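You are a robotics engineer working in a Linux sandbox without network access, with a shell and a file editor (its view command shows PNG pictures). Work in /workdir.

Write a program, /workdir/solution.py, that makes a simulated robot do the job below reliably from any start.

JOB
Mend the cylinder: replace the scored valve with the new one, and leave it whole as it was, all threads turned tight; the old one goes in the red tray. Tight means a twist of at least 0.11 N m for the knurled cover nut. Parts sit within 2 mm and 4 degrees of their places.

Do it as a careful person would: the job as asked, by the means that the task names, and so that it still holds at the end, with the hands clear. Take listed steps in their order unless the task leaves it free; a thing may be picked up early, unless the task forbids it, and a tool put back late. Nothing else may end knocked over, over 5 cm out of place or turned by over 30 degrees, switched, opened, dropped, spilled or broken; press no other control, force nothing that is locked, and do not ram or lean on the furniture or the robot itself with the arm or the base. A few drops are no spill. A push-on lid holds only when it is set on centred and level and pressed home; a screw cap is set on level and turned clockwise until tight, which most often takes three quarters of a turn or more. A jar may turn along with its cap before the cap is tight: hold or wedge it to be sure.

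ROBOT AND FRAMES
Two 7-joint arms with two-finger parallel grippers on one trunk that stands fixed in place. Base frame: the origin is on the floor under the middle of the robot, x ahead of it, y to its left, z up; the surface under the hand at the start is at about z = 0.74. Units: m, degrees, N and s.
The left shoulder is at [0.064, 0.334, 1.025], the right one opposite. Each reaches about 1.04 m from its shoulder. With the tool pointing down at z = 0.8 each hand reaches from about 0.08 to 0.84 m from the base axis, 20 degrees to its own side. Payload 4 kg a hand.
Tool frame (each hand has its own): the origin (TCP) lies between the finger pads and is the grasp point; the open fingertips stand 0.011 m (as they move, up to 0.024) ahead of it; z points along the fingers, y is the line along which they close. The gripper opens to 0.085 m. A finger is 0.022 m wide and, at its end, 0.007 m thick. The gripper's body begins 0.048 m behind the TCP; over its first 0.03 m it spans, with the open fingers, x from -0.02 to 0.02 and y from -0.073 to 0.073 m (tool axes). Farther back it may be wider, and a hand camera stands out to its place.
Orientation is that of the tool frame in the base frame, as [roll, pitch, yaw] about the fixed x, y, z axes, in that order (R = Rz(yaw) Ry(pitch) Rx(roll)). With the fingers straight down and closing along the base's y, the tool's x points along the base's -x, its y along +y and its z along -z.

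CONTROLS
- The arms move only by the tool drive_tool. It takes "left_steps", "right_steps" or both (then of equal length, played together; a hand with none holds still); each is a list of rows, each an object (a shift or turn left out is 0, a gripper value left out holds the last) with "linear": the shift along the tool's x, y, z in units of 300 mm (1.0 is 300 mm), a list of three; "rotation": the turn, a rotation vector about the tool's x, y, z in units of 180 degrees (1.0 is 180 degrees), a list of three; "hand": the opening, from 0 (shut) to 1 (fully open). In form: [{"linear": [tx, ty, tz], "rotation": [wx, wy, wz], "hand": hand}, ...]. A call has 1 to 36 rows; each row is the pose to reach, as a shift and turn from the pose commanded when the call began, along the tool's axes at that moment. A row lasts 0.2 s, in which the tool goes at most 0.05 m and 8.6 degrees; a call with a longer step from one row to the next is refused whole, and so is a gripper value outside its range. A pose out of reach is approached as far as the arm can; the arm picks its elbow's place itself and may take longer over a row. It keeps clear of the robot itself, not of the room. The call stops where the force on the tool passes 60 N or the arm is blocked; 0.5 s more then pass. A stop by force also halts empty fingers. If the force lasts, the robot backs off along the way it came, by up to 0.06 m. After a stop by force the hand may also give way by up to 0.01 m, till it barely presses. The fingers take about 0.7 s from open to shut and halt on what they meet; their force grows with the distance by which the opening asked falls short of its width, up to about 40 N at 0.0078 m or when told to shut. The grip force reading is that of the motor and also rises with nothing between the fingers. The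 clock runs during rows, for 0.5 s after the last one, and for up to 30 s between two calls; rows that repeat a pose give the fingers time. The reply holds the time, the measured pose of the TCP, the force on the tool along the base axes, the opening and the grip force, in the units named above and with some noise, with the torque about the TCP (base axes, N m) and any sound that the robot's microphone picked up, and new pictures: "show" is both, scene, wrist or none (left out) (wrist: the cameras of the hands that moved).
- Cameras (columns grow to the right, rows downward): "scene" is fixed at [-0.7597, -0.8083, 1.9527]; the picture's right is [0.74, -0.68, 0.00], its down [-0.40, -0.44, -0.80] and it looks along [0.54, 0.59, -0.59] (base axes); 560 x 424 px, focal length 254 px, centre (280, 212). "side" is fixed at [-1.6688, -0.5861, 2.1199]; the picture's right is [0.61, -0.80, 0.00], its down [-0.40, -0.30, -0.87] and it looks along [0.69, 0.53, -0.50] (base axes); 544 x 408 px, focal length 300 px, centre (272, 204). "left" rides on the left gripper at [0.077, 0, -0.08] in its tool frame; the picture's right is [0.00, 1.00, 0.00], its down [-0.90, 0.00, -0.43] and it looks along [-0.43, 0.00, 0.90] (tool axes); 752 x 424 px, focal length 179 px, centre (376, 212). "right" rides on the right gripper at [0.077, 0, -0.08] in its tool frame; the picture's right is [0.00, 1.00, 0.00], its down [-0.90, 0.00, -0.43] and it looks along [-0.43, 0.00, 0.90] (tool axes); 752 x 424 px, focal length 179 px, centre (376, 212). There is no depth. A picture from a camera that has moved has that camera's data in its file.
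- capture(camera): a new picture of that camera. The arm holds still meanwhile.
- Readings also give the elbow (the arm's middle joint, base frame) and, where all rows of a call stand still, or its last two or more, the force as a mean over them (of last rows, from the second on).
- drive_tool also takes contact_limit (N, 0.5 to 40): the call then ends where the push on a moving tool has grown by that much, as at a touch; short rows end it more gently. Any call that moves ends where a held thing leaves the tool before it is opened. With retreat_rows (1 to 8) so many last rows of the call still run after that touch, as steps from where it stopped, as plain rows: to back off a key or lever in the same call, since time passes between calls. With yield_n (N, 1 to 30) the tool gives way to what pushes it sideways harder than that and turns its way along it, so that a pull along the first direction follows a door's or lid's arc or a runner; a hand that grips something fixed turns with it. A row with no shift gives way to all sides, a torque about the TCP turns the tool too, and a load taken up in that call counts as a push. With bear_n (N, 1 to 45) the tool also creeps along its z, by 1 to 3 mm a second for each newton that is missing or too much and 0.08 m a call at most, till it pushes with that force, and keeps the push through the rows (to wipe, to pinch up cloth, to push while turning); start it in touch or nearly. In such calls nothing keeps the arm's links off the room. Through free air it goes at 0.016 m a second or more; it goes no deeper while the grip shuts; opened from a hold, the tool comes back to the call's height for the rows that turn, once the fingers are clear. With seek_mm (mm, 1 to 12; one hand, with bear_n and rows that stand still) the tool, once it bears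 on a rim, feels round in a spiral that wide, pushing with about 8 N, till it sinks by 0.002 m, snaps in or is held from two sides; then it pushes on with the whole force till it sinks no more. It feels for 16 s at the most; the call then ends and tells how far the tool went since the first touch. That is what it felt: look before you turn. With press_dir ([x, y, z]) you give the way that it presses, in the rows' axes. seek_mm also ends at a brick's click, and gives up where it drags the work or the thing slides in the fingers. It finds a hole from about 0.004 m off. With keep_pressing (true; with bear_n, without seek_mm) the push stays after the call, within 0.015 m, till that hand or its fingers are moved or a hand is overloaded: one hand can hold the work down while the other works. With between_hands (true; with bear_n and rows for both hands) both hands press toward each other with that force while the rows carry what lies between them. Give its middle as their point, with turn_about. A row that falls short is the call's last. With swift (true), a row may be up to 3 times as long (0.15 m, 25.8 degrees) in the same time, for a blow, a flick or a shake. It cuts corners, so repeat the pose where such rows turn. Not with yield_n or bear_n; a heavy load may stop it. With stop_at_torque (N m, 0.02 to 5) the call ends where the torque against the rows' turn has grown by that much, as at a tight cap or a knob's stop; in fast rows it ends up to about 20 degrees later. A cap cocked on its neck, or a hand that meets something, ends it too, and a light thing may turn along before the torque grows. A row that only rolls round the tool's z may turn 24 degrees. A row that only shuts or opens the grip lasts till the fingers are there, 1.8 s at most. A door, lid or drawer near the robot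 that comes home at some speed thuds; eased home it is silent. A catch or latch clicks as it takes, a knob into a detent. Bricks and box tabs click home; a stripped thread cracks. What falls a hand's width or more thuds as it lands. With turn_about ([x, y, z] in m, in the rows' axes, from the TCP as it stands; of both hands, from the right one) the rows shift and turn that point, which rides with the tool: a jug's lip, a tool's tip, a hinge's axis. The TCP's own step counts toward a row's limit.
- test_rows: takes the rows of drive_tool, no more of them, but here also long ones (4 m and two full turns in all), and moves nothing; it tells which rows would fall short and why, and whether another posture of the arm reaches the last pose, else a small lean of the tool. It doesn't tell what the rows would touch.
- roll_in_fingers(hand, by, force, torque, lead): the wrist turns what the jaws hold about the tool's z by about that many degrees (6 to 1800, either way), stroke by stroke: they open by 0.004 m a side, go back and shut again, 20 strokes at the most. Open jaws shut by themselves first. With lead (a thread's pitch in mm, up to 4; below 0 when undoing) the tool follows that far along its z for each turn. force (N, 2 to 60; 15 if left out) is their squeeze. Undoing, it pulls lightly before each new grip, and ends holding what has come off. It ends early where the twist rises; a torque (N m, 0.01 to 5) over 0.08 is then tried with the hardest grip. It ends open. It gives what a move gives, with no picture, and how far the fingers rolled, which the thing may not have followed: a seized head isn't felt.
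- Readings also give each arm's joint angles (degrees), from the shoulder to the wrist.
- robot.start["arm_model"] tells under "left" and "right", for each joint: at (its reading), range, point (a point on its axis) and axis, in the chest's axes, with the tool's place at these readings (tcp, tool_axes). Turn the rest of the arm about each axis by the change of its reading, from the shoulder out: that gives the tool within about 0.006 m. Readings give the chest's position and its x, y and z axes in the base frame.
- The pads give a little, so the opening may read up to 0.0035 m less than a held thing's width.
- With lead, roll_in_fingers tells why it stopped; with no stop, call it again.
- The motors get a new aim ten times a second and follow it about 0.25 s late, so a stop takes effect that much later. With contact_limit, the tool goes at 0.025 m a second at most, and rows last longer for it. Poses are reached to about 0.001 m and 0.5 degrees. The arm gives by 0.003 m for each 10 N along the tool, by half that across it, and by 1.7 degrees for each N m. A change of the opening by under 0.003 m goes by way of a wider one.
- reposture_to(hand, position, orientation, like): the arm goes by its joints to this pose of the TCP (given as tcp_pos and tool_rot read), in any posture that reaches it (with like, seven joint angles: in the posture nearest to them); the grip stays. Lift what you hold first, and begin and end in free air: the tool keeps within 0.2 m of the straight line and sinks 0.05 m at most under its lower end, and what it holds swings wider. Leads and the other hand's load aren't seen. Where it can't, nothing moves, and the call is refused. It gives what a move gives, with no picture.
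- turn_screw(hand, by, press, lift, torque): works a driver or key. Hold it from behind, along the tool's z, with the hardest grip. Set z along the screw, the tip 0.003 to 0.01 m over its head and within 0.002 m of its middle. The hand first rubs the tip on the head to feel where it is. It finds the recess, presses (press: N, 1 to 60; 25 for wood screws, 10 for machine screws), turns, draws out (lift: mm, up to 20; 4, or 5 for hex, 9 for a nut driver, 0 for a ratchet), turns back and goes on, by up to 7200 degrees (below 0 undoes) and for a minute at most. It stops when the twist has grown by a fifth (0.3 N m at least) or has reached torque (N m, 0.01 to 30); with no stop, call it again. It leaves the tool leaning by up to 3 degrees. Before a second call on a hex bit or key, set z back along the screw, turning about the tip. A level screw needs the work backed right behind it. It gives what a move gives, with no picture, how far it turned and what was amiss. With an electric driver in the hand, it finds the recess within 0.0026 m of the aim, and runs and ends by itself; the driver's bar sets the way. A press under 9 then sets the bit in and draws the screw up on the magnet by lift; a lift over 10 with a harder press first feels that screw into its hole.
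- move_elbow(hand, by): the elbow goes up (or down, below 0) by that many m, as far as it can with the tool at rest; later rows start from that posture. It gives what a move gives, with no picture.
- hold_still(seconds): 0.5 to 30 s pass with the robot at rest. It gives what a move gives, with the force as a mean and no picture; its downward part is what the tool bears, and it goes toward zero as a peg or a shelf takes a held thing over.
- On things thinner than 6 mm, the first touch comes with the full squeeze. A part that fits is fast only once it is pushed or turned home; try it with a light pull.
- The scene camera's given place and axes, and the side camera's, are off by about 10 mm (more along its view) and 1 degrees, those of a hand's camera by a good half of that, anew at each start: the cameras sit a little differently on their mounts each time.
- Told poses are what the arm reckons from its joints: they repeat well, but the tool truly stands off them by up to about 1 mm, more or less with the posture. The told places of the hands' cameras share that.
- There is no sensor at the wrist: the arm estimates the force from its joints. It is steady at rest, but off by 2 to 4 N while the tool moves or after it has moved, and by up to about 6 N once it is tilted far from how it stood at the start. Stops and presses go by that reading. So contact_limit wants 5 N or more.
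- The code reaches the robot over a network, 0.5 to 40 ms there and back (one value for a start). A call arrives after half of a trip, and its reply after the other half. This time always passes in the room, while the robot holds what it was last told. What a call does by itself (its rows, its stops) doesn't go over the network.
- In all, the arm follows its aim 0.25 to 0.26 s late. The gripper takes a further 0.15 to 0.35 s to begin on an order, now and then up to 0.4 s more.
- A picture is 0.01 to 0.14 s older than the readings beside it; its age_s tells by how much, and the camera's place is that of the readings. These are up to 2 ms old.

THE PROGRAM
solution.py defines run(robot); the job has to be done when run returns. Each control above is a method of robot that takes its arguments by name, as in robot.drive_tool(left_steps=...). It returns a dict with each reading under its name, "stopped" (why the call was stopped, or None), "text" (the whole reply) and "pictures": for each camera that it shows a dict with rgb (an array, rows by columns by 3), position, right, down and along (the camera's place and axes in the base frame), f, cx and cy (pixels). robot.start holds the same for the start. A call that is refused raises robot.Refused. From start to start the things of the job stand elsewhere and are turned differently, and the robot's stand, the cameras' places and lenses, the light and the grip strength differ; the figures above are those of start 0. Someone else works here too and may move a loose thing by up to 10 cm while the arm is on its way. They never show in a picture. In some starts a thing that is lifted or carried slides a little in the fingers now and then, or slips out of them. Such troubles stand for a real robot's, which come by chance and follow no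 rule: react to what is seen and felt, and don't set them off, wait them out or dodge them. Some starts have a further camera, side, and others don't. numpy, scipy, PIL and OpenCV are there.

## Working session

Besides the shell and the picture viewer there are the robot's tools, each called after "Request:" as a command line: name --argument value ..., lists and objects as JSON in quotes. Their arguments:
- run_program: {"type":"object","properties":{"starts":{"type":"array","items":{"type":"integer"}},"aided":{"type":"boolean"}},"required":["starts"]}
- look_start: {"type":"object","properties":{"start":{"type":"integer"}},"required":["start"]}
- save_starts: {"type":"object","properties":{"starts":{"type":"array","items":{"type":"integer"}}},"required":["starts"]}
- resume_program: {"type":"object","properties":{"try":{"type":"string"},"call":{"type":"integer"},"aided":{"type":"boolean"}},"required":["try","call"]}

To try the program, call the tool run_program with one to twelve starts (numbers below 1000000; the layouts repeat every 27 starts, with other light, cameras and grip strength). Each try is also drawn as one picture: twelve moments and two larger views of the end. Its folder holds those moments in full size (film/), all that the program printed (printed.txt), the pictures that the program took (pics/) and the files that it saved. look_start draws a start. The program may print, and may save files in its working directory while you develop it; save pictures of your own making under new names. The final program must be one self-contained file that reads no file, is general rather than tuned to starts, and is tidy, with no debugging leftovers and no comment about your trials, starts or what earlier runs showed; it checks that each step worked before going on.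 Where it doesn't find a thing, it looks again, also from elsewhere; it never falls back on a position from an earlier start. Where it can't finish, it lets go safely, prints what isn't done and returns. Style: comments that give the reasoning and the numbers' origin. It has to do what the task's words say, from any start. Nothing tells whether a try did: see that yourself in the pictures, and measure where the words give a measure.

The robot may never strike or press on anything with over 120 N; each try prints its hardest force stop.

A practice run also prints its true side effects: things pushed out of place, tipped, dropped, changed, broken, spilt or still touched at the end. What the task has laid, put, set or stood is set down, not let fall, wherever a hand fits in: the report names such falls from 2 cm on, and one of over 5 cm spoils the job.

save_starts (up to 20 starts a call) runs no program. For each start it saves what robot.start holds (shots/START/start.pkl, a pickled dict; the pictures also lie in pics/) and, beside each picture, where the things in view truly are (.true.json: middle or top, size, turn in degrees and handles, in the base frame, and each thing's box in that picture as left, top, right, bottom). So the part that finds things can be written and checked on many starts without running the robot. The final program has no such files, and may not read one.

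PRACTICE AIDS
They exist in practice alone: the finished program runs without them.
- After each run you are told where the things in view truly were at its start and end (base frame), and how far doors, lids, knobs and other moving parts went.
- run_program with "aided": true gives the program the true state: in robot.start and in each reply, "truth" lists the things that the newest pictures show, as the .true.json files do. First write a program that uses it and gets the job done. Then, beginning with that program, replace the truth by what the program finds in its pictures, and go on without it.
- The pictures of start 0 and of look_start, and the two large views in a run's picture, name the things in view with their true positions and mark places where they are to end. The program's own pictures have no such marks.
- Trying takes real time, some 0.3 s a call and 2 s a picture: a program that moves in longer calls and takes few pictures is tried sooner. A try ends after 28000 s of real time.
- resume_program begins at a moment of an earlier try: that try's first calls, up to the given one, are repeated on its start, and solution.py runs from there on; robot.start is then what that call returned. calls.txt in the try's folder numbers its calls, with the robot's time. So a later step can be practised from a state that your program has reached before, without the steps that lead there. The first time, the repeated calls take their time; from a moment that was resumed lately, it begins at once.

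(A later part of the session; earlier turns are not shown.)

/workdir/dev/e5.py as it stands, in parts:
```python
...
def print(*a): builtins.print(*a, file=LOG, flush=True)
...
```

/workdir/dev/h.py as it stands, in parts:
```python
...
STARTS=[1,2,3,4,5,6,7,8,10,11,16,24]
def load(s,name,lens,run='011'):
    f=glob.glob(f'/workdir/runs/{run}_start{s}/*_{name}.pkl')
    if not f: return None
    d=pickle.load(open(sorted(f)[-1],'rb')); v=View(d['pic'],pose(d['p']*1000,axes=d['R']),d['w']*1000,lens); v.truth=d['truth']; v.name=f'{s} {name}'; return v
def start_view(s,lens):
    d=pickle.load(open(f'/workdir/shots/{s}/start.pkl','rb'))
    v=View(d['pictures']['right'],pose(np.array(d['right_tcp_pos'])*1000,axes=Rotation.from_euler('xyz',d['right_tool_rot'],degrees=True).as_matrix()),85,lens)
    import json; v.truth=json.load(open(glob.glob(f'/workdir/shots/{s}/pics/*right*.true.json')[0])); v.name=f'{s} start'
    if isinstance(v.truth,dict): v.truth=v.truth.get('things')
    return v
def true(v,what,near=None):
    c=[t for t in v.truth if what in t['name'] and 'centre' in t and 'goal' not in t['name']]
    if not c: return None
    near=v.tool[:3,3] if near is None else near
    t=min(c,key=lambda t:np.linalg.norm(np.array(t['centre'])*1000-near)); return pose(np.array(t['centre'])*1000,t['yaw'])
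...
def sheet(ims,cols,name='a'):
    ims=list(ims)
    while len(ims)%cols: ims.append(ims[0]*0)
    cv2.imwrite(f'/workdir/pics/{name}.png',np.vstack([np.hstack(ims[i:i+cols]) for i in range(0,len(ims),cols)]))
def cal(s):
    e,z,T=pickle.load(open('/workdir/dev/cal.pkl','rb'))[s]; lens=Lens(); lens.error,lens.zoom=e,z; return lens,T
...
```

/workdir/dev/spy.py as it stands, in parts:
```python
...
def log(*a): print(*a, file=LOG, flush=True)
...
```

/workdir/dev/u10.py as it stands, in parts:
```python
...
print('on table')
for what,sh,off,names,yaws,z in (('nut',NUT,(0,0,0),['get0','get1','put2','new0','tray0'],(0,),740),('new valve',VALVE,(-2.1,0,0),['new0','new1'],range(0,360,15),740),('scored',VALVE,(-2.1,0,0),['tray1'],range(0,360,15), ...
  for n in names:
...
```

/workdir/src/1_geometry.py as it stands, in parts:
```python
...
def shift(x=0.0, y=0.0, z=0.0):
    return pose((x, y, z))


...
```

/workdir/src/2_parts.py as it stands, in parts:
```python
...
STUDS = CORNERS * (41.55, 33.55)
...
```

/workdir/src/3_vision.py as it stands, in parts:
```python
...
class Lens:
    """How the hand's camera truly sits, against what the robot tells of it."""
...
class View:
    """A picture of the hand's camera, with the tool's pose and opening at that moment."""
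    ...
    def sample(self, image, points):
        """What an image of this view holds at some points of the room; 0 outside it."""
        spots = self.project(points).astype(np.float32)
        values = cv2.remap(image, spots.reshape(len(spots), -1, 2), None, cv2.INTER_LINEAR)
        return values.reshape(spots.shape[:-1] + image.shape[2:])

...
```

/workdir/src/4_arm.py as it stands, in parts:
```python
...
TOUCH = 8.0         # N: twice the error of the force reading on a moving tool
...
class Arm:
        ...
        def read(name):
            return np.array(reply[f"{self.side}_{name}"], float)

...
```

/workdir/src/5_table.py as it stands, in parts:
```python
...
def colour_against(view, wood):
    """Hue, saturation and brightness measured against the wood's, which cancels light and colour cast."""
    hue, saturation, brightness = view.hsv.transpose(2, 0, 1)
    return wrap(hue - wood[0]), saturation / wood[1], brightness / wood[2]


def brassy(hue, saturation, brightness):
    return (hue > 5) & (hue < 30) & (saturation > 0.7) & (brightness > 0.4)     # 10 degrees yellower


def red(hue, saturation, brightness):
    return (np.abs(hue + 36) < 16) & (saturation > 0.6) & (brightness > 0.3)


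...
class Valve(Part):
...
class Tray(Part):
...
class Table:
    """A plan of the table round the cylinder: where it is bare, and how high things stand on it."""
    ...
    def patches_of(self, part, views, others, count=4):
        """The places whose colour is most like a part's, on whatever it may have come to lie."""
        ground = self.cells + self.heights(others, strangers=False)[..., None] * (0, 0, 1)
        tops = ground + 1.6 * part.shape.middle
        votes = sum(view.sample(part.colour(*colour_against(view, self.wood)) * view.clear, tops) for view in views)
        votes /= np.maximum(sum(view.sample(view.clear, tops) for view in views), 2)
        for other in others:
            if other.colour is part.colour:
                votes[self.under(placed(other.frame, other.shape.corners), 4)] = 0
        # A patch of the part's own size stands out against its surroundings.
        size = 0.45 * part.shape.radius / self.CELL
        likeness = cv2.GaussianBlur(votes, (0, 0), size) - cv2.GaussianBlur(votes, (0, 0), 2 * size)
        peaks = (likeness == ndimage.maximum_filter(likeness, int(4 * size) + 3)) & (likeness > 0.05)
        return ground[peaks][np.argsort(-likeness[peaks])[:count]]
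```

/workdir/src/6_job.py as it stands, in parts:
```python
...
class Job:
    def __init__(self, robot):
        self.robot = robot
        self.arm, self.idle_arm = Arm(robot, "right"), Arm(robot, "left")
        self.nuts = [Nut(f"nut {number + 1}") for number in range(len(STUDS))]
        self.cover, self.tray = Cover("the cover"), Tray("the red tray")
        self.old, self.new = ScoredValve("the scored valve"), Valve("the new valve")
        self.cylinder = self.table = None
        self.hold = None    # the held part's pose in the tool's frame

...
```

```bash
cd /workdir && cat >> dev/h.py <<'E'
def ld(run,n,lens=None):
    d=pickle.load(open(f'/workdir/runs/{run}/{n:04d}.pkl','rb')); pic=dict(d['pic']); pic['rgb']=cv2.imdecode(pic['rgb'],-1)
    if lens is None: lens=Lens(); lens.error,lens.zoom=d['lens']
    v=View(pic,d['tool'],d['w'],lens); v.truth=d['truth']; v.name=f'{run} {n}'; v.d=d; v.n=n; return v
def nums(run): return [int(f[-8:-4]) for f in sorted(glob.glob(f'/workdir/runs/{run}/[0-9]*.pkl'))]
def surveyed(run):
    N=nums(run); last=ld(run,N[8]); return [ld(run,n,last.lens) for n in N[:8]],last.d['cyl']
E
cat > dev/v1.py <<'E'
exec(open('dev/h.py').read())
V,C=surveyed('012_start0'); tb=Table(C,V); print(tb.wood)
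ims=[]
for v in (V[0],V[7]):
    h,s,b=colour_against(v,tb.wood)
    ims+=[np.ascontiguousarray(v.rgb[...,::-1]),cv2.applyColorMap(np.clip(h*8+128,0,255).astype(np.uint8),cv2.COLORMAP_TURBO)]
for v in V:
    h=np.dstack(colour_against(v,tb.wood)).astype(np.float32)
    print(v.sample(h,np.array([[555.,-318,758],[555,-290,740],[258,-128,740],[378,-48,740]])).ravel(), v.sample(v.rgb,np.array([[555.,-318,758],[258,-128,740]])).ravel())
sheet(ims,2)
E
python dev/v1.py
```

```text
[ 31.35   0.59 153.79]
[16.08  0.24  1.55 -1.2   0.92  1.07 -5.17  0.81  0.2   6.25  0.78  1.45] [237 230 202  31  23  16]
[ 9.51  1.2   1.22 -0.61  0.97  1.    5.93  0.8   1.42  6.05  0.74  1.42] [186 144  53 218 179 114]
[14.29  0.97  1.45  6.47  1.02  1.2   5.99  0.81  1.47  5.87  0.78  1.47] [219 189  91 226 185 117]
[12.64  0.13  1.49 -1.18  0.9   1.04  0.    0.    0.    0.    0.    0.  ] [229 224 212   0   0   0]
[16.15  0.76  1.45 -1.61  0.93  1.02  0.    0.    0.    0.    0.    0.  ] [223 202 122   0   0   0]
[ 6.44  1.27  1.17  5.49  1.22  1.17 -4.35  0.71  0.19  5.15  0.74  1.56] [179 128  43  29  23  17]
[ 8.25  1.19  1.14  6.88  1.14  1.13 -4.76  0.7   0.17  5.38  0.78  1.44] [171 129  47  27  21  16]
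[28.19  0.46  1.65  6.36  0.91  1.3   8.39  0.76  1.66  8.34  0.76  1.66] [253 253 183 255 216 140]
```

View /workdir/pics/a.png

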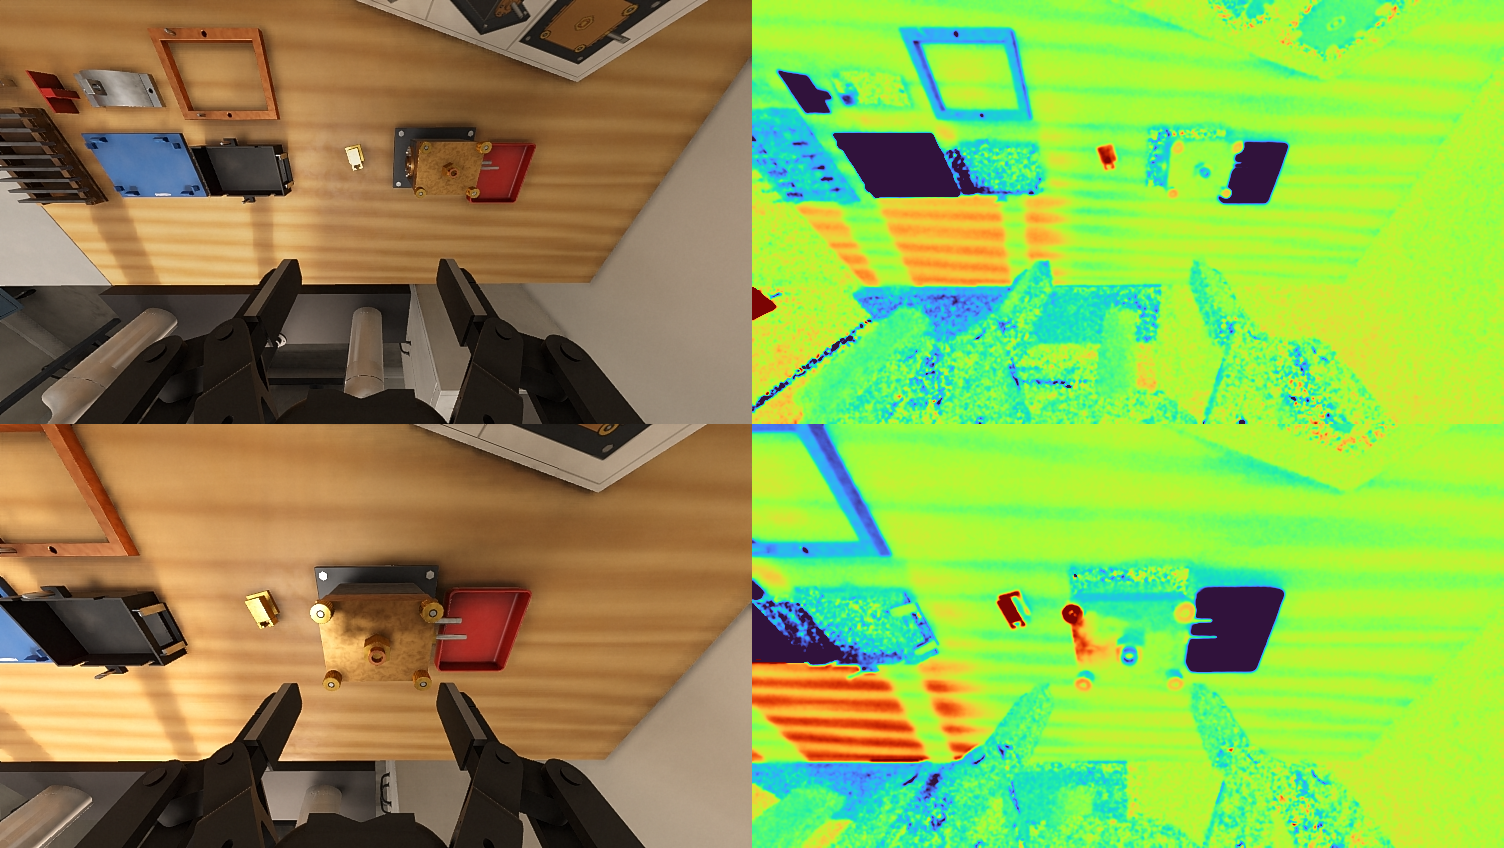

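```bash
cd /workdir && python - <<'E'
p='/workdir/src/5_table.py'; s=open(p).read()
old=s[s.index('def brassy('):s.index('def red(')]
new='''def brassy(hue, saturation, brightness):
    # Brass is some 10 degrees yellower than the wood round it, sunlit or not, and pale only where it glares.
    background = cv2.medianBlur(np.clip(4 * hue, 0, 60).astype(np.uint8), 61) / 4
    return (hue > background + 4) & (hue < 35) & (brightness > 0.4) & ((saturation > 0.7) | (brightness > 1.2))


'''
open(p,'w').write(s.replace(old,new))
E
cat > dev/v2.py <<'E'
exec(open('dev/h.py').read())
src=open('src/5_table.py').read().replace("return ground[peaks]","self.lk=np.sort(likeness[peaks])[::-1][:4]; return ground[peaks]"); exec(src)
def mk(c,f): p=c('x'); p.frame=f; return p
def test(tag,V,C,off=0):
    tb=Table(C,V); out=[]
    O=[mk(Cover,C@shift(z=94))]+[mk(Nut,C@shift(*s,100)) for s in STUDS]
    for p,w in((Valve('new'),'new valve'),(Tray('t'),'red tray')):
        g=tb.patches_of(p,V,O); T=[t for t in (true(v,w) for v in V) if t is not None]
        if not T: out+=['unseen']; continue
        d=np.linalg.norm((g-T[0][:3,3])[:,:2],axis=1); out+=[np.flatnonzero(d<(25 if w[0]=='n' else 35)),d.min(initial=999).round(),tb.lk]
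    print(tag,*out)
for s in STARTS:
    lens,C=cal(s); V=[load(s,n,lens) for n in ('survey0','survey1','survey2','cal1','cal2','cal3','cal4','cal5')]; test(s,V,C); test('   ',V[:3],C)
for s in (0,2,5):
    V,C=surveyed(f'012_start{s}'); test(s,V,C); test('   ',V[:3],C)
for s in range(40):
    v=start_view(s,Lens()); C=true(v,'chest cover'); C[2,3]=740; test(f's{s}',[v,v],C)
E
python dev/v2.py
```

```text
1 [0] 6.0 [0.36 0.08 0.08 0.07] [0] 11.0 [0.42]
    [0] 6.0 [0.38 0.15 0.1  0.08] [0] 3.0 [0.45]
2 [0] 4.0 [0.38 0.07 0.06] [0] 3.0 [0.44]
    [0] 2.0 [0.4  0.13 0.09 0.08] [0] 1.0 [0.45]
3 [0] 4.0 [0.37 0.13 0.11 0.09] [0] 5.0 [0.41]
    [0] 2.0 [0.37 0.22 0.14 0.11] [0] 1.0 [0.45]
4 [0] 2.0 [0.37 0.11 0.11 0.1 ] [0] 7.0 [0.4]
    [0] 2.0 [0.38 0.1  0.1  0.1 ] [0] 3.0 [0.44]
5 [0] 1.0 [0.28 0.12 0.07 0.06] [0] 6.0 [0.44]
    [0] 1.0 [0.33 0.13 0.1  0.09] [0] 2.0 [0.45]
6 [0] 2.0 [0.25 0.07 0.07 0.07] [0] 7.0 [0.4]
    [0] 2.0 [0.29 0.14 0.1  0.09] [0] 1.0 [0.44]
7 [0] 3.0 [0.35 0.08 0.08 0.07] [0] 5.0 [0.42]
    [0] 3.0 [0.39 0.15 0.09 0.08] [0] 4.0 [0.44]
8 [0] 8.0 [0.36 0.09 0.09 0.07] [0] 4.0 [0.44]
    [0] 4.0 [0.38 0.13 0.09 0.09] [0] 1.0 [0.45]
10 [0] 1.0 [0.37 0.23 0.12 0.08] [0] 5.0 [0.44]
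    [0] 1.0 [0.4  0.23 0.14 0.09] [0] 2.0 [0.45]
11 [0] 3.0 [0.25 0.08 0.07 0.06] [0] 2.0 [0.45]
    [0] 3.0 [0.32 0.14 0.1  0.08] [0] 2.0 [0.45]
16 [0] 3.0 [0.32 0.17 0.11 0.1 ] [0] 5.0 [0.44]
    [0] 5.0 [0.34 0.1  0.09 0.09] [0] 1.0 [0.45]
24 [0] 4.0 [0.28 0.18 0.09 0.09] [0] 8.0 [0.42]
    [0] 4.0 [0.32 0.14 0.1  0.1 ] [0] 2.0 [0.45]
0 [0] 4.0 [0.34 0.33 0.15 0.15] [0] 9.0 [0.39]
    [0] 4.0 [0.37 0.33 0.18 0.15] [0] 2.0 [0.44]
2 [0] 4.0 [0.38 0.08 0.08] [0] 1.0 [0.45]
    [0] 2.0 [0.4  0.14 0.1  0.09] [0] 1.0 [0.45]
5 [0] 1.0 [0.27 0.1  0.08 0.07] [0] 6.0 [0.45]
    [0] 1.0 [0.32 0.13 0.1  0.09] [0] 2.0 [0.45]
s0 [2] 7.0 [0.34 0.33 0.32 0.26] [0] 8.0 [0.46]
s1 [0] 11.0 [0.4  0.39 0.26 0.22] [0] 4.0 [0.46]
s2 [0] 6.0 [0.4  0.34 0.18 0.15] [0] 4.0 [0.45]
s3 [1] 12.0 [0.39 0.37 0.33 0.31] [0] 6.0 [0.46]
s4 [] 120.0 [0.37 0.34 0.34 0.33] [0] 9.0 [0.45]
s5 [0] 1.0 [0.43 0.36 0.3  0.29] [0] 3.0 [0.46]
s6 [0] 6.0 [0.39 0.36 0.31 0.29] [0] 8.0 [0.45]
s7 [0] 6.0 [0.4  0.38 0.34 0.16] [0] 6.0 [0.45]
s8 [0] 3.0 [0.37] [0] 31.0 [0.32]
s9 [1] 9.0 [0.41 0.4  0.37 0.34] [0] 11.0 [0.46]
s10 [] 199.0 [0.38 0.37 0.35 0.34] unseen
s11 [0] 6.0 [0.36 0.09] unseen
s12 [3] 4.0 [0.39 0.38 0.37 0.36] [0] 3.0 [0.45]
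s13 [0] 8.0 [0.43 0.37 0.35 0.34] [0] 8.0 [0.46]
s14 [0] 5.0 [0.44 0.29] [0] 3.0 [0.46]
s15 [0] 9.0 [0.41 0.38 0.36 0.27] [0] 6.0 [0.45]
s16 [] 119.0 [0.4  0.35 0.34 0.34] unseen
s17 [2] 10.0 [0.38 0.34 0.29 0.26] unseen
s18 [0] 4.0 [0.33] unseen
s19 [0] 6.0 [0.28 0.14 0.09 0.07] [0] 5.0 [0.46]
s20 [] 172.0 [0.4  0.34 0.34 0.33] [0] 8.0 [0.45]
s21 [0] 5.0 [0.39 0.19 0.18 0.14] [0] 10.0 [0.45]
s22 [0] 9.0 [0.34] [0] 10.0 [0.45]
s23 [2] 15.0 [0.39 0.39 0.38 0.22] [0] 16.0 [0.45]
s24 [] 236.0 [0.38 0.37 0.35 0.3 ] [0] 5.0 [0.46]
s25 [0] 7.0 [0.43 0.31 0.14 0.09] [0] 9.0 [0.46]
s26 [] 169.0 [0.37 0.33 0.28 0.24] [0] 11.0 [0.45]
s27 [0] 11.0 [0.37] [0] 2.0 [0.45]
s28 [] 128.0 [0.38 0.31 0.29 0.29] [0] 5.0 [0.45]
s29 [0] 3.0 [0.36 0.33 0.32 0.29] [0] 1.0 [0.46]
s30 [1] 4.0 [0.37 0.36 0.34 0.33] [0] 7.0 [0.46]
s31 [] 138.0 [0.42 0.38 0.38 0.38] [0] 9.0 [0.45]
s32 [0] 3.0 [0.44 0.1  0.06] [0] 1.0 [0.46]
s33 [0] 2.0 [0.4  0.29 0.25 0.15] [0] 1.0 [0.45]
s34 [0] 1.0 [0.37 0.32 0.31 0.31] [0] 3.0 [0.46]
s35 [0] 8.0 [0.4  0.17 0.14 0.14] [0] 4.0 [0.46]
s36 [0] 8.0 [0.37 0.26 0.17 0.1 ] [0] 7.0 [0.45]
s37 [0] 11.0 [0.32 0.23 0.19 0.06] unseen
s38 [0] 13.0 [0.38] unseen
s39 [1] 12.0 [0.36 0.35 0.2 ] [0] 9.0 [0.46]
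```

```bash
cd /workdir && grep -n "> deliver\|> tighten\|> recover" runs/012_start2/log.txt | cut -c1-80; awk '/> deliver nut 1 park/,/> deliver nut 2 park/' runs/012_start2/log.txt | cut -c1-250
```

```text
81: > deliver nut 1 park
117: > deliver nut 2 park
152: > deliver nut 3 park
187: > deliver nut 4 park
221: > deliver the cover park
255: > deliver the scored valve put_in_tray
296: > deliver the new valve seat
350: > deliver the cover seat
404: > deliver nut 1 screw_on
472: > deliver nut 2 screw_on
536: > deliver nut 3 screw_on
572:  > recover nut 3
641: > deliver nut 4 screw_on
702: > tighten nut 1
717: > tighten nut 2
731: > tighten nut 3
744: > tighten nut 4
 > deliver nut 1 park
  > pick nut 1
   < handiest [<583.6 -509.9 865.8 y90.1 t180.0> <583.6 -509.9 865.8 y110.1 t180.0> <583.6 -509.9 865.8 y130.1 t180.0> ..18] nut 1 = <583.6 -509.9 865.8 y-29.9 t180.0> (0.3s)
   > travel <583.6 -509.9 889.8 y-29.9 t180.0> 30.00
    #38 drive right_=11 t 61.4 [582.9, -510.7, 904.9] [180.0, 0.3, -30.3] F [-0.5, 0.6, 0.3] Mz -0.25 w 29.6 0.2 j 6.6 -7.6     T knurled [584.0, -511.0, 846.0] -90.0 0
    #39 drive right_=3 t 62.5 [583.6, -509.1, 889.9] [-180.0, -0.2, -29.8] F [-1.5, 1.1, -2.3] Mz -0.18 w 29.6 0.1 j 6.5 -7.3     T knurled [584.0, -511.0, 846.0] -90.0 0
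    #40 drive right_=3 t 63.6 [583.6, -510.5, 889.7] [-180.0, -0.2, -29.8] F [-1.3, 0.8, -2.0] Mz -0.11 w 29.6 0.0 j 6.5 -7.2     T knurled [584.0, -511.0, 846.0] -90.0 0
    #41 drive right_=3 t 64.7 [583.5, -508.9, 889.9] [180.0, 0.3, -29.8] F [-1.3, -2.1, -2.4] Mz -0.14 w 29.6 0.1 j 6.4 -7.2     T knurled [584.0, -511.0, 846.0] -90.0 0
    #42 drive right_=3 t 65.8 [583.8, -510.3, 889.1] [-180.0, 0.3, -30.3] F [-0.6, -1.4, -2.4] Mz -0.14 w 29.6 0.0 j 6.6 -7.5     T knurled [584.0, -511.0, 846.0] -90.0 0
   #43 drive right_=8 contac=8.0 t 67.9 [583.6, -510.4, 866.1] [180.0, -0.2, -29.8] F [0.1, 0.6, -1.0] Mz -0.26 w 29.6 0.1 j 6.3 -7.0     T knurled [584.0, -511.0, 846.0] -90.0 0
   #44 drive right_=1 t 69.2 [583.4, -510.8, 866.3] [-180.0, -0.2, -29.7] F [-0.9, -1.3, 0.0] Mz -0.17 w 15.7 32.8 j 6.4 -6.9     T knurled [584.0, -511.0, 846.0] -90.0 0
   > unscrew nut 1
    #45 roll_ by=-1800 lead=-1.0 force=40 t 137.5 [583.4, -510.7, 868.9] [179.8, 0.2, 169.9] F [-1.3, -0.8, -0.2] Mz -0.13 w 24.0 0.1 j -42.4 164.9 -741.0    T knurled [584.0, -511.0, 848.0] -78.0 0
    #46 roll_ by=-1800 lead=-1.0 force=40 t 208.0 [583.4, -510.7, 870.6] [179.3, -0.1, 169.7] F [0.1, 0.4, -1.5] Mz -0.19 w 22.7 0.0 j -42.1 165.6 -720.0    T knurled [584.0, -511.0, 850.0] -78.0 0
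    #47 roll_ by=-1800 lead=-1.0 force=40 t 276.1 [583.2, -510.7, 878.1] [179.5, -0.5, 170.1] F [-1.3, -0.5, -2.4] Mz -0.2 w 14.7 32.8 j -41.8 166.5 -720.0  it has come off its thread and is still held  T knurled [583.0, -511.0, 857.0] -78.0 0
   #48 drive right_=8 contac=20 t 278.2 [583.4, -510.6, 902.4] [179.5, -0.5, 170.1] F [-1.2, 0.4, -2.1] Mz -0.06 w 14.7 32.2 j -42.5 167.4     T knurled [583.0, -511.0, 881.0] -78.0 0
  < pick = True (0.4s)
  > park nut 1
   < handiest [<422.1 -512.2 766.1 y60.1 t179.8> <422.1 -512.2 766.1 y75.1 t179.8> <422.0 -512.1 766.1 y90.1 t179.8> ..24] nut 1 = <421.9 -512.2 766.1 y105.1 t179.8> (0.3s)
   > travel <421.9 -512.2 905.0 y105.1 t179.8>
    #49 drive right_=10 t 281.1 [422.0, -512.6, 905.2] [180.0, -0.2, 105.4] F [-0.1, 0.5, -1.4] Mz -0.14 w 14.7 33.2 j -30.3 116.7     T knurled [422.0, -513.0, 884.0] -143.0 0
    #50 drive right_=3 t 282.2 [422.1, -512.6, 905.1] [180.0, -0.2, 104.9] F [0.4, 0.1, -1.0] Mz -0.09 w 14.7 33.0 j -30.2 116.3     T knurled [422.0, -513.0, 884.0] -143.0 0
   #51 capture  T knurled [422.0, -513.0, 884.0] -143.0 0
   > set_down nut 1 <421.9 -512.2 766.1 y105.1 t179.8>
    > travel <421.9 -512.2 790.1 y105.1 t179.8>
     #52 drive right_=6 t 284.0 [421.8, -511.4, 790.2] [179.8, -0.1, 105.3] F [0.2, 0.0, -1.9] Mz -0.1 w 14.7 33.0 j -22.9 108.6     T knurled [422.0, -512.0, 770.0] -143.0 1
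    #53 drive right_=19 contac=8.0 t 287.8 [421.8, -512.1, 766.4] [179.8, -0.1, 105.4] F [-0.9, -0.3, -0.6] Mz -0.22 w 14.7 32.7 j -20.8 107.0   stopped in row 16 (right hand): the force on the tool changed by as much as was asked; the commanded pose
    > let_go nut 1
     #54 drive right_=1 t 288.9 [421.5, -512.1, 766.4] [-179.8, -0.5, 105.4] F [0.2, 0.3, -1.5] Mz -0.22 w 30.1 0.1 j -21.1 107.4     T knurled [422.0, -513.0, 746.0] -143.0 0
     #55 drive right_=6 t 290.6 [421.6, -512.2, 790.2] [-179.8, -0.5, 105.3] F [-0.8, -0.9, -1.3] Mz -0.22 w 30.1 0.1 j -23.4 108.9     T knurled [422.0, -513.0, 746.0] -143.0 0
    #56 capture  T knurled [422.0, -513.0, 746.0] -143.0 0
    > sight nut 1 V <422.0 -512.4 740.0 y45.0 t0.0>
     < search NUT [V] <422.0 -512.4 740.0 y45.0 t0.0> 14 2 [0] = [[<421.6 -511.5 740.0 y69.8 t0.0> 0.68]] (0.0s)
    < sight = True (0.0s)
   < set_down = True (0.1s)
  < park = True (0.5s)
 > deliver nut 2 park
```

```bash
cd /workdir && cat > dev/lg.sh <<'E'
#!/bin/bash
# lg.sh run from to : compact log
sed -n "$2,$3p" /workdir/runs/$1/log.txt | grep -v "> travel\|< handiest\|> sight\|< sight\|> height_error\|> let_go" | sed -E 's/^ +//; s/drive right_=/d/; s/stopped in row [0-9]+ \(right hand\): the force on the tool changed.*pose ?/TOUCH/; s/ t [0-9.]+ / /; s/, /,/g; s/\.0\b//g; s/ +/ /g; s/ \([0-9.]+s\)//' | cut -c1-${4:-210}
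E
chmod +x dev/lg.sh; dev/lg.sh 012_start2 318 471 | grep -v "^#[0-9]* d3 "; grep -h "changed by" runs/011_start2/log.txt | head -1 | sed 's/.*stop://'
```

```text
#154 d9 contac=8 [499.1,-276.6,773.4] [179.9,0.1,-110.1] F [-1.1,-0.8,-2.2] Mz -0.2 w 28.5 0 j 13.9 -101.9 T new [500,-276,750] 70 0
#155 d1 [499.1,-276.6,773.4] [179.9,0.1,-110.1] F [-1.4,-1,-1.9] Mz -0.16 w 20 32.9 j 13.9 -101.9 T new [500,-276,750] 70 0
#156 d8 contac=20 [498.7,-277.6,797.7] [179.9,0.1,-110.1] F [-0.3,-0.2,-4.6] Mz -0.29 w 20 32.4 j 15.2 -102.7 T new [500,-276,774] 70 0
< pick = True
> seat the new valve
> lower_on the new valve <550 -471.4 812 y-89.9 t0>
#157 d6 [498.4,-276,904.7] [179.9,-0.3,-110] F [-1.9,-1.5,-3.5] Mz -0.15 w 20 32.8 j 18.1 -107.7 T new [499,-275,881] 70 0
#158 d23 [544.2,-447.4,904.9] [179.9,-0.1,64.7] F [-1.7,-1.5,-0.3] Mz -0.23 w 20 32.8 j -25.4 64.7 T new [544,-449,878] -115 1
#159 d5 [549.6,-472.3,904.9] [-179.9,-0.2,89.7] F [-0.6,0.5,-1.3] Mz -0.23 w 20 33.1 j -31.4 89.1 T new [550,-474,878] -90 1
> review_hold the new valve
#161 capture T new [551,-474,854] -90 1
< search VALVE [V] <550.6 -471.2 848 y-90 t0.2> 0 1 = [[<550.6 -471.2 844 y-90 t0.2> 0.32]]
< height_error = -4.00
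#166 d19 contac=8 [550.5,-472.9,849.5] [180,-0.1,89.7] F [0.3,-1.7,0.8] Mz -0.22 w 20 33.1 j -29.3 87 TOUCHnow T new [551,-475,822] -90 1
< lower_on = True
#167 d1 [550.5,-472.8,849.5] [180,-0.1,89.7] F [-0.3,-1.8,-0.3] Mz -0.23 w 28.5 0 j -29.3 87 T new [550,-475,822] -90 0
#168 d6 [550.8,-472.6,873.6] [180,-0.1,89.7] F [-1,-0.2,-2.2] Mz -0.25 w 28.5 0.1 j -30.1 88 T new [550,-475,822] -90 0
#169 capture T new [550,-475,822] -90 0
< search VALVE [V] <550 -471.4 812 y-89.9 t0> 0 1 = [[<550 -471.4 810.9 y-89.9 t0> 0.45]]
< height_error = -1.12
< seat = True
> deliver the cover seat
> pick the cover
> find the cover
> look_from_above the cover <405.7 -336.2 740 y-75.1 t0>
#170 d4 [550.3,-472.7,905] [180,-0.1,89.7] F [-0.4,-0.4,-2.2] Mz -0.17 w 28.5 0.2 j -31.1 89.2 T new [550,-475,822] -90 0
#171 d9 [405.4,-335.9,904.7] [179.9,0.1,90.2] F [0.5,0.2,-1.6] Mz -0.15 w 28.5 0.1 j -36.1 74.7 T steam [406,-337,753] -75 0
#173 capture T steam [406,-337,753] -75 0
< search COVER [V] <405.7 -336.2 740 y-75.1 t0> 14 2 range(-90,90,10) = [[<405.7 -336.5 740 y-74.8 t0> 0.44] [<406.7 -335.9 740 y-72 t0> 0.27] [<411.2 -326.7 740 y-165 t0> 0.23] ..6]
< look_from_above = True
#174 d11 [406.4,-337,905.4] [-179.7,0.1,14.8] F [-1.1,-1.7,-2.3] Mz -0.15 w 42.4 0.2 j -17.5 9.2 T steam [406,-337,753] -75 0
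#175 d6 [405.5,-336.9,795.2] [180,-0.1,15.2] F [-1.1,0.4,-0.8] Mz -0.11 w 42.4 0.1 j -11.7 2.8 T steam [406,-337,753] -75 0
#176 capture T steam [406,-337,753] -75 0
< search COVER [V] <405.7 -336.5 740 y-74.8 t0> 14 2 range(-90,90,10) = [[<405.4 -336.3 740 y-74.8 t0> 0.51] [<405.7 -336.8 740 y-71.6 t0> 0.38] [<405.5 -335.7 740 y-77.9 t0> 0.36] ..6]
#181 d9 contac=8 [405.2,-335.7,771.1] [-179.6,0.2,15.3] F [-1.2,0.5,-2] Mz 0 w 42.4 0 j -10.2 2 T steam [406,-337,753] -75 0
#182 d1 [405.3,-335.5,771.2] [-179.7,0.2,15.3] F [-0.7,2.2,-0.1] Mz -0.07 w 24 32.2 j -10.1 1.9 T steam [406,-336,753] -75 0
#183 d8 contac=20 [405.4,-335.8,795.2] [-179.6,0.2,15.3] F [-0.9,0.7,-5.4] Mz -0.11 w 24 32.6 j -12.1 3.3 T steam [406,-336,777] -75 0
< pick = True
> seat the cover
> lower_on the cover <550 -468.4 834 y-89.9 t0>
#184 d6 [405.3,-335.7,905.2] [-179.6,0.2,15.3] F [-1.5,0.7,-6.5] Mz -0.25 w 24 33 j -17.4 9.6 T steam [405,-336,887] -75 0
#185 d9 [550.5,-468,905.4] [179.8,-0.4,0.1] F [-0.7,-0.4,-6.8] Mz -0.14 w 24 32.3 j -11.2 9.9 T steam [551,-469,887] -90 1
> review_hold the cover
#187 capture T steam [549,-469,879] -90 0
< search COVER [V] <549.4 -467.8 866.2 y-90 t0.4> 4 1 [-9,-6,-3,0,3,6,9] [-10,-8,-6,-4,-2,0,2,4,6,8,10] [x y yaw ..4] = [[<548.9 -467.5 866.2 y-89.8 t0.4> 0.44] [<548.9 -467.6 866.2 y-89.6 t0.4> 0.44] [<548.9 -
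#192 d17 contac=8 [550.8,-468.9,865.3] [180,-0.4,0.1] F [-1,-0.3,-3.7] Mz -0.18 w 24 32.8 j -10.6 9.6 TOUCHnow T steam [551,-469,847] -90 0
< lower_on = True
#193 d1 [550.9,-468.9,865.4] [180,-0.4,0.1] F [-0.9,0,-1.8] Mz -0.19 w 42.4 0 j -10.6 9.6 T steam [551,-469,847] -90 0
#194 d6 [551.2,-469.1,888.8] [180,-0.4,0.1] F [-1.9,-0.8,-0.4] Mz -0.26 w 42.4 0.1 j -10.8 10 T steam [551,-469,847] -90 0
#195 capture T steam [551,-469,847] -90 0
< search COVER [V] <550 -468.4 834 y-89.9 t0> 0 1 = [[<550 -468.4 832.8 y-89.9 t0> 0.36]]
< height_error = -1.25
< seat = True
> deliver nut 1 screw_on
> pick nut 1
> find nut 1
> look_from_above nut 1 <421.6 -511.5 740 y69.8 t0>
#197 d13 [421.2,-511.4,904.3] [-180,-0.2,-89.9] F [-0.5,1.1,-1.6] Mz -0.12 w 42.4 0 j 13.2 -56.8 T knurled [422,-513,746] -143 0
#199 capture T knurled [422,-513,746] -143 0
< search NUT [V] <421.6 -511.5 740 y69.8 t0> 14 2 [0] = [[<421.2 -510.5 740 y57.9 t0> 0.77]]
< look_from_above = True
#200 d6 [421.4,-510.7,789.3] [179.9,0.1,-82.2] F [-0.4,-0.2,-1.9] Mz -0.08 w 30.4 0 j 8.6 -46.3 T knurled [422,-513,746] -143 0
#202 capture T knurled [422,-513,746] -143 0
< search NUT [V] <421.2 -510.5 740 y57.9 t0> 14 2 [0] = [[<421.5 -511.7 740 y57.9 t0> 0.73]]
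#206 d8 contac=8 [422,-511.1,766.2] [179.9,0.1,-82.2] F [0.3,-0.1,-2.2] Mz -0.26 w 30.4 0.1 j 7.8 -45.6 T knurled [422,-513,746] -143 0
#207 d1 [422,-511.1,766.1] [179.9,0.1,-82.2] F [0.4,0.3,-2.2] Mz -0.25 w 14.7 32.7 j 7.8 -45.6 T knurled [422,-513,746] -151 0
#208 d8 contac=20 [421.8,-511,789.9] [179.9,0.1,-82.2] F [-1,2.1,-3.4] Mz -0.15 w 14.7 32.7 j 7.8 -47.2 T knurled [422,-513,770] -151 0
< pick = True
> screw_on nut 1
> lower_on nut 1 <583.6 -509.9 846 y-129.9 t0>
#209 d6 [421.8,-511.2,905.5] [179.9,0.1,-82.2] F [-0.8,1,-2.7] Mz -0.22 w 14.7 32.9 j 11 -50 T knurled [422,-513,885] -151 0
#210 d23 [583.4,-509.7,904.4] [179.9,0,89.9] F [-1.1,0.6,-3.4] Mz -0.18 w 14.7 33 j -31.7 92.4 T knurled [584,-509,884] 22 0
> review_hold nut 1
#212 capture T knurled [583,-510,873] 22 0
< search NUT [V] <583.4 -510.2 866.2 y-130 t0.1> 0 1 = [[<583.4 -510.2 864.7 y-130 t0.1> 0.26]]
< height_error = -1.50
#217 d11 contac=8 [583.9,-510.5,877.9] [-179.7,-0.2,89.9] F [-1.2,-0.4,-0.8] Mz -0.25 w 14.7 32.9 j -30.8 91.9 TOUCHnow l T knurled [584,-509,858] 22 0
> review_hold nut 1
#218 capture T knurled [584,-509,858] 22 0
< search NUT [V] <583.8 -509.9 850.2 y-130 t0.5> 0 1 = [[<583.8 -509.9 849.8 y-130 t0.5> 0.27]]
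< height_error = -0.38
#219 d8 bear_n=10 seek_m=3 [583.6,-511.9,872] [180,-0.1,89.9] F [1.1,0.2,0.2] Mz -0.32 w 14.7 32.5 j -30.6 91.8 stopped in row 8 (right hand): it sank and bears again,or is held from two sides; the commanded po
< lower_on = True
#220 roll_ by=360 lead=1 [584.1,-510.4,870.7] [-179.9,0.1,-90.2] F [-0.8,0.4,-1.5] Mz -0.28 w 23.2 0 j 17.5 -60.9 360 T knurled [584,-511,851] 22 0
#224 roll_ by=720 lead=1 [583.8,-510.7,871.5] [179.2,0.1,-90.7] F [-0.8,0.1,-0.4] Mz -0.19 w 22.7 0.1 j 20.3 -60.3 720 T knurled [584,-511,849] 22 0
#225 roll_ by=720 lead=1 [584.1,-509.7,869.8] [178.8,-0.2,-91.2] F [-0.7,1.2,-1.8] Mz -0.04 w 22.7 0 j 21.2 -60.9 720 T knurled [584,-511,847] 21 0
#226 roll_ by=720 lead=1 [583.9,-510.7,869.4] [-179.6,1.1,15.9] F [-0.9,1,-1.8] Mz -0.16 w 23.2 0.1 j -5.6 31.5 614 it turns too hard,or the strokes slip,at about 0.40 N m T knurled [584,-511,846] -6 0
#227 d1 [583.9,-510.7,869.4] [-179.6,1,15.9] F [-1.2,1.2,-1.5] Mz -0.14 w 30.1 0 j -5.6 31.5 T knurled [584,-511,846] -6 0
#228 d5 [583.9,-510.9,893.4] [-179.6,1,15.9] F [-0.5,1.3,-2] Mz -0.25 w 30.1 0.1 j -5.7 31.7 T knurled [584,-511,846] -6 0
#229 capture T knurled [584,-511,846] -6 0
< search NUT [V] <583.6 -509.9 840 y-89.9 t0> 0 1 = [[<583.6 -509.9 839.5 y-89.9 t0> 0.47]]
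< height_error = -0.50
< screw_on = True
```

```bash
cd /workdir && dev/lg.sh 012_start2 564 582; echo ...; dev/lg.sh 012_start2 702 790 | grep -v "^#[0-9]* d[0-9]* \["; echo; grep "roll_ by=[0-9]" runs/012_start5/log.txt | sed -E 's/^ +//; s/\[[-0-9., ]*\] F.*Mz/Mz/' | cut -c1-220
```

```text
#276 d9 contac=8 [506.5,-340.5,765.5] [-180,-0.3,60.9] F [-1.5,-0.1,-1.6] Mz -0.1 w 30.1 0.1 j -12.3 49.1 T knurled [507,-342,746] -28 0
#277 d1 [506.5,-340.5,765.4] [-180,-0.3,60.9] F [-1.4,-0.3,-1.3] Mz -0.15 w 16 32.8 j -12.3 49.1 T knurled [506,-341,746] -28 0
#278 d9 contac=20 [506.5,-339.8,789.7] [-180,-0.3,60.9] F [-0.8,2.3,-1.2] Mz -0.15 w 16 32.5 j -13.4 49.8 T knurled [507,-341,770] -28 0
< pick = True
> screw_on nut 3
> lower_on nut 3 <516.5 -510 846 y-10.1 t0>
#279 d6 [506.3,-339.8,906.2] [-180,-0.3,60.9] F [-2.7,0,-2.7] Mz -0.02 w 0 25.7 j -17.3 53.4 stopped in row 6 (right hand): the held thing left the tool; the commanded pose is now the measured one T knurled [51
> recover nut 3
#280 d3 [506.3,-339.9,906.3] [179.9,-0.3,60.9] F [-2.3,0.3,-2.4] Mz 0.03 w 84.8 0.1 j -17.3 53.4 T knurled [517,-428,846] -84 0
#281 capture T knurled [517,-428,846] -84 0
< search NUT [V] <516.5 -510 846 y-89.9 t0> 0 1 = [[<516.5 -510 838.9 y-89.9 t0> -0.00]]
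< search NUT [V] <506.3 -339.8 740 y0 t0> 60 2 [0] = [[<507.2 -339.7 740 y-31.2 t0> 0.56] [<500.9 -405.4 740 y-8.3 t0> 0.46] [<506.8 -384.4 740 y55.1 t0> 0.15] ..6]
> pick nut 3
> find nut 3
> look_from_above nut 3 <507.2 -339.7 740 y-31.2 t0>
...
> tighten nut 1
> straddle nut 1
#352 d8 contac=8 [583.6,-509.9,867.3] [179.9,0.1,90.1] F [-1.2,-0.6,-0.1] Mz -0.11 w 30.4 0.1 j -22.8 95.9 T knurled [584,-511,846] -6 0
#353 roll_ by=360 lead=1 torque=0.17 [583.9,-510.2,867.6] [-180,0,59.5] F [-2.6,0.3,-2.3] Mz -0.14 w 24 0.1 j -15.1 69.8 22 the twist at the wrist rose to the torque asked for T knurled [584,-511,846] -6 0
#354 roll_ by=360 lead=1 torque=0.17 [584.1,-509.9,867.5] [179.9,0,57.9] F [0.2,1.5,-3.1] Mz -0.17 w 23.2 0.1 j -14.6 68.4 1 the twist at the wrist rose to the torque asked for T knurled [584,-511,846] -6 0
> tighten nut 2
> straddle nut 2
#362 d8 contac=8 [515.6,-427.2,868.1] [-179.9,0.1,89.8] F [-1.6,-0.3,-2.1] Mz -0.28 w 30.1 0.1 j -23.4 86.9 T knurled [517,-428,846] -84 0
#363 roll_ by=360 lead=1 torque=0.17 [516.8,-427.4,868.2] [-179.9,0,70.4] F [0.2,-0.3,-3] Mz -0.25 w 24 0.1 j -18.3 71 12 the twist at the wrist rose to the torque asked for T knurled [517,-428,846] -87 0
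#364 roll_ by=360 lead=1 torque=0.17 [517,-426.9,868.1] [-179.9,0,66.5] F [0.2,1.1,0.1] Mz -0.31 w 23.2 0 j -17.3 67.7 2 the twist at the wrist rose to the torque asked for T knurled [517,-428,846] -88 0
> tighten nut 3
> straddle nut 3
#371 d9 contac=8 [516.6,-510.5,868.2] [-180,0,89.6] F [-2.3,-0.6,-2.2] Mz -0.16 w 30.1 0.1 j -22.4 97.3 T knurled [517,-511,846] 12 0
#372 roll_ by=360 lead=1 torque=0.17 [516.9,-510.3,868.3] [-180,-0.1,78.3] F [-0.2,0.9,-2.5] Mz -0.14 w 24 0.1 j -19.5 87.9 2 the twist at the wrist rose to the torque asked for T knurled [517,-511,846] 12 0
#373 roll_ by=360 lead=1 torque=0.17 [516.9,-510.5,868.4] [-180,0,76.5] F [-3.3,1.9,-1.5] Mz -0.11 w 23.2 0.1 j -19 86.3 2 the twist at the wrist rose to the torque asked for T knurled [517,-511,846] 12 0
> tighten nut 4
> straddle nut 4
#380 d9 contac=8 [583.3,-427.2,867.8] [179.8,0.1,90.2] F [-1.4,-1.1,-2.1] Mz -0.12 w 30.1 0 j -22 87.6 T knurled [584,-428,846] -31 0
#381 roll_ by=360 lead=1 torque=0.17 [583.4,-426.7,867.6] [179.9,0,80.6] F [-2.2,0.8,-0.7] Mz -0.12 w 24 0 j -19.5 79.4 2 the twist at the wrist rose to the torque asked for T knurled [584,-428,846] -31 0
#382 roll_ by=360 lead=1 torque=0.17 [583.6,-426.2,867.7] [179.9,0,78.6] F [-0.3,0.4,-1.9] Mz -0.07 w 23.2 0 j -19 77.7 2 the twist at the wrist rose to the torque asked for T knurled [584,-428,846] -31 0
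> check_tray 
> find the red tray
> look_from_above the red tray <545.5 -645.5 740 y-89.7 t0>
#388 capture T scored [546,-650,754] -90 0
< search TRAY [V] <545.5 -645.5 740 y-89.7 t0> 14 2 range(-90,90,10) = [[<545.6 -643.3 740 y-90.4 t0> 0.65] [<547.6 -644 740 y-94.2 t0> 0.52] [<548.1 -644.4 740 y-85.2 t0> 0.49] ..6]
< look_from_above = True
> find the scored valve
> look_from_above the scored valve <545.7 -645.7 744 y-89.4 t0>
#390 capture T scored [546,-650,754] -90 0
< search VALVE [V] <545.7 -645.7 744 y-89.4 t0> 14 2 range(0,360,15) = [[<546.2 -645.4 744 y-89.2 t0> 0.44] [<546.2 -645.4 744 y-89 t0> 0.44] [<546.2 -645.5 744 y-89 t0> 0.44] ..6]
< look_from_above = True
< in_tray the scored valve = True
> stand_clear 
cpu 15.367757519

#212 roll_ by=360 lead=1.0 t 1194.8 [583.6, -511.6, 870.7] Mz -0.08 w 22.9 0.0 j 23.2 -57.5 360.0    T knurled [584.0, -511.0, 851.0] 113.0 0
#215 roll_ by=720 lead=1.0 t 1255.7 [583.8, -510.9, 872.1] Mz -0.08 w 22.9 0.0 j 21.5 -58.5 720.0    T knurled [584.0, -511.0, 849.0] 112.0 0
#216 roll_ by=720 lead=1.0 t 1313.9 [583.7, -511.5, 870.3] Mz -0.1 w 22.9 0.1 j 20.8 -58.7 720.0    T knurled [584.0, -511.0, 847.0] 112.0 0
#217 roll_ by=720 lead=1.0 t 1372.3 [583.4, -512.1, 869.1] Mz -0.11 w 22.9 0.0 j -7.3 37.2 427.0  it turns too hard, or the strokes slip, at about 0.40 N m  T knurled [584.0, -511.0, 846.0] 90.0 0
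#250 roll_ by=360 lead=1.0 t 1435.4 [516.7, -428.2, 871.4] Mz -0.12 w 22.9 0.0 j 23.7 -63.0 360.0    T knurled [517.0, -428.0, 851.0] -68.0 0
#255 roll_ by=720 lead=1.0 t 1498.3 [516.8, -428.7, 871.9] Mz -0.16 w 22.9 0.0 j 24.5 -63.6 720.0    T knurled [517.0, -428.0, 849.0] -67.0 0
#256 roll_ by=720 lead=1.0 t 1557.3 [517.1, -428.1, 870.7] Mz 0.01 w 22.9 0.0 j 24.8 -64.0 720.0    T knurled [517.0, -428.0, 847.0] -68.0 0
#257 roll_ by=720 lead=1.0 t 1614.8 [517.1, -428.6, 869.6] Mz -0.07 w 22.9 0.0 j -4.6 27.4 430.0  it turns too hard, or the strokes slip, at about 0.41 N m  T knurled [517.0, -428.0, 846.0] -95.0 0
#287 roll_ by=360 lead=1.0 t 1671.9 [516.9, -511.1, 871.2] Mz -0.07 w 24.9 0.0 j 24.8 -52.9 360.0    T knurled [517.0, -511.0, 851.0] 4.0 0
#289 roll_ by=720 lead=1.0 t 1731.5 [516.4, -511.5, 872.5] Mz -0.07 w 24.9 0.0 j 23.6 -52.7 720.0    T knurled [517.0, -511.0, 849.0] 8.0 0
#290 roll_ by=720 lead=1.0 t 1789.7 [516.5, -511.3, 871.1] Mz -0.12 w 24.0 0.0 j 23.2 -53.1 720.0    T knurled [517.0, -511.0, 847.0] 22.0 0
#291 roll_ by=720 lead=1.0 t 1865.2 [516.5, -512.1, 869.8] Mz -0.13 w 23.5 0.1 j 30.0 -75.1 568.0    T knurled [517.0, -511.0, 846.0] -34.0 0
#292 roll_ by=720 lead=1.0 t 1892.8 [516.4, -512.6, 870.2] Mz -0.13 w 24.0 0.0 j 26.2 -63.2 46.0  it turns too hard, or the strokes slip, at about 0.46 N m  T knurled [517.0, -511.0, 846.0] -34.0 0
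#323 roll_ by=360 lead=1.0 t 1954.5 [583.8, -428.5, 869.8] Mz -0.04 w 22.9 0.1 j 24.7 -64.6 360.0    T knurled [584.0, -428.0, 851.0] 68.0 0
#328 roll_ by=720 lead=1.0 t 2017.1 [583.7, -428.3, 870.9] Mz -0.03 w 22.9 0.0 j 22.6 -65.6 720.0    T knurled [584.0, -428.0, 849.0] 67.0 0
#329 roll_ by=720 lead=1.0 t 2075.6 [583.9, -428.8, 868.2] Mz -0.12 w 22.9 0.1 j 22.1 -66.4 720.0    T knurled [584.0, -428.0, 847.0] 67.0 0
#330 roll_ by=720 lead=1.0 t 2133.3 [584.4, -428.5, 867.8] Mz -0.12 w 22.9 0.0 j -3.8 18.4 439.0  it turns too hard, or the strokes slip, at about 0.49 N m  T knurled [584.0, -428.0, 846.0] 36.0 0
#340 roll_ by=360 lead=1.0 torque=0.17 t 2158.0 [583.3, -512.2, 867.9] Mz -0.08 w 24.9 0.0 j -16.8 76.0 22.0  the twist at the wrist rose to the torque asked for  T knurled [584.0, -511.0, 846.0] 89.0 0
#341 roll_ by=360 lead=1.0 torque=0.17 t 2170.0 [583.4, -512.1, 868.0] Mz -0.07 w 22.9 0.1 j -16.5 75.0 1.0  the twist at the wrist rose to the torque asked for  T knurled [584.0, -511.0, 846.0] 88.0 0
#351 roll_ by=360 lead=1.0 torque=0.17 t 2194.7 [516.2, -429.2, 869.0] Mz -0.07 w 24.9 0.0 j -16.1 64.2 22.0  the twist at the wrist rose to the torque asked for  T knurled [517.0, -428.0, 846.0] -96.0 0
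#352 roll_ by=360 lead=1.0 torque=0.17 t 2206.4 [516.2, -428.8, 869.0] Mz -0.12 w 22.9 0.0 j -15.4 62.0 1.0  the twist at the wrist rose to the torque asked for  T knurled [517.0, -428.0, 846.0] -99.0 0
#359 roll_ by=360 lead=1.0 torque=0.17 t 2227.3 [516.3, -512.2, 868.1] Mz -0.06 w 24.0 0.1 j -19.2 87.5 12.0  the twist at the wrist rose to the torque asked for  T knurled [517.0, -511.0, 846.0] -34.0 0
#360 roll_ by=360 lead=1.0 torque=0.17 t 2238.9 [516.2, -512.4, 868.2] Mz -0.05 w 22.9 0.0 j -18.7 86.0 1.0  the twist at the wrist rose to the torque asked for  T knurled [517.0, -511.0, 846.0] -34.0 0
#370 roll_ by=360 lead=1.0 torque=0.17 t 2262.5 [583.7, -428.4, 868.5] Mz -0.1 w 24.4 0.0 j -21.7 87.1 1.0  the twist at the wrist rose to the torque asked for  T knurled [584.0, -428.0, 846.0] 36.0 0
#371 roll_ by=360 lead=1.0 torque=0.17 t 2276.9 [583.7, -428.3, 868.5] Mz -0.08 w 24.0 0.1 j -25.2 98.2 38.0  the twist at the wrist rose to the torque asked for  T knurled [584.0, -428.0, 846.0] 35.0 0
```

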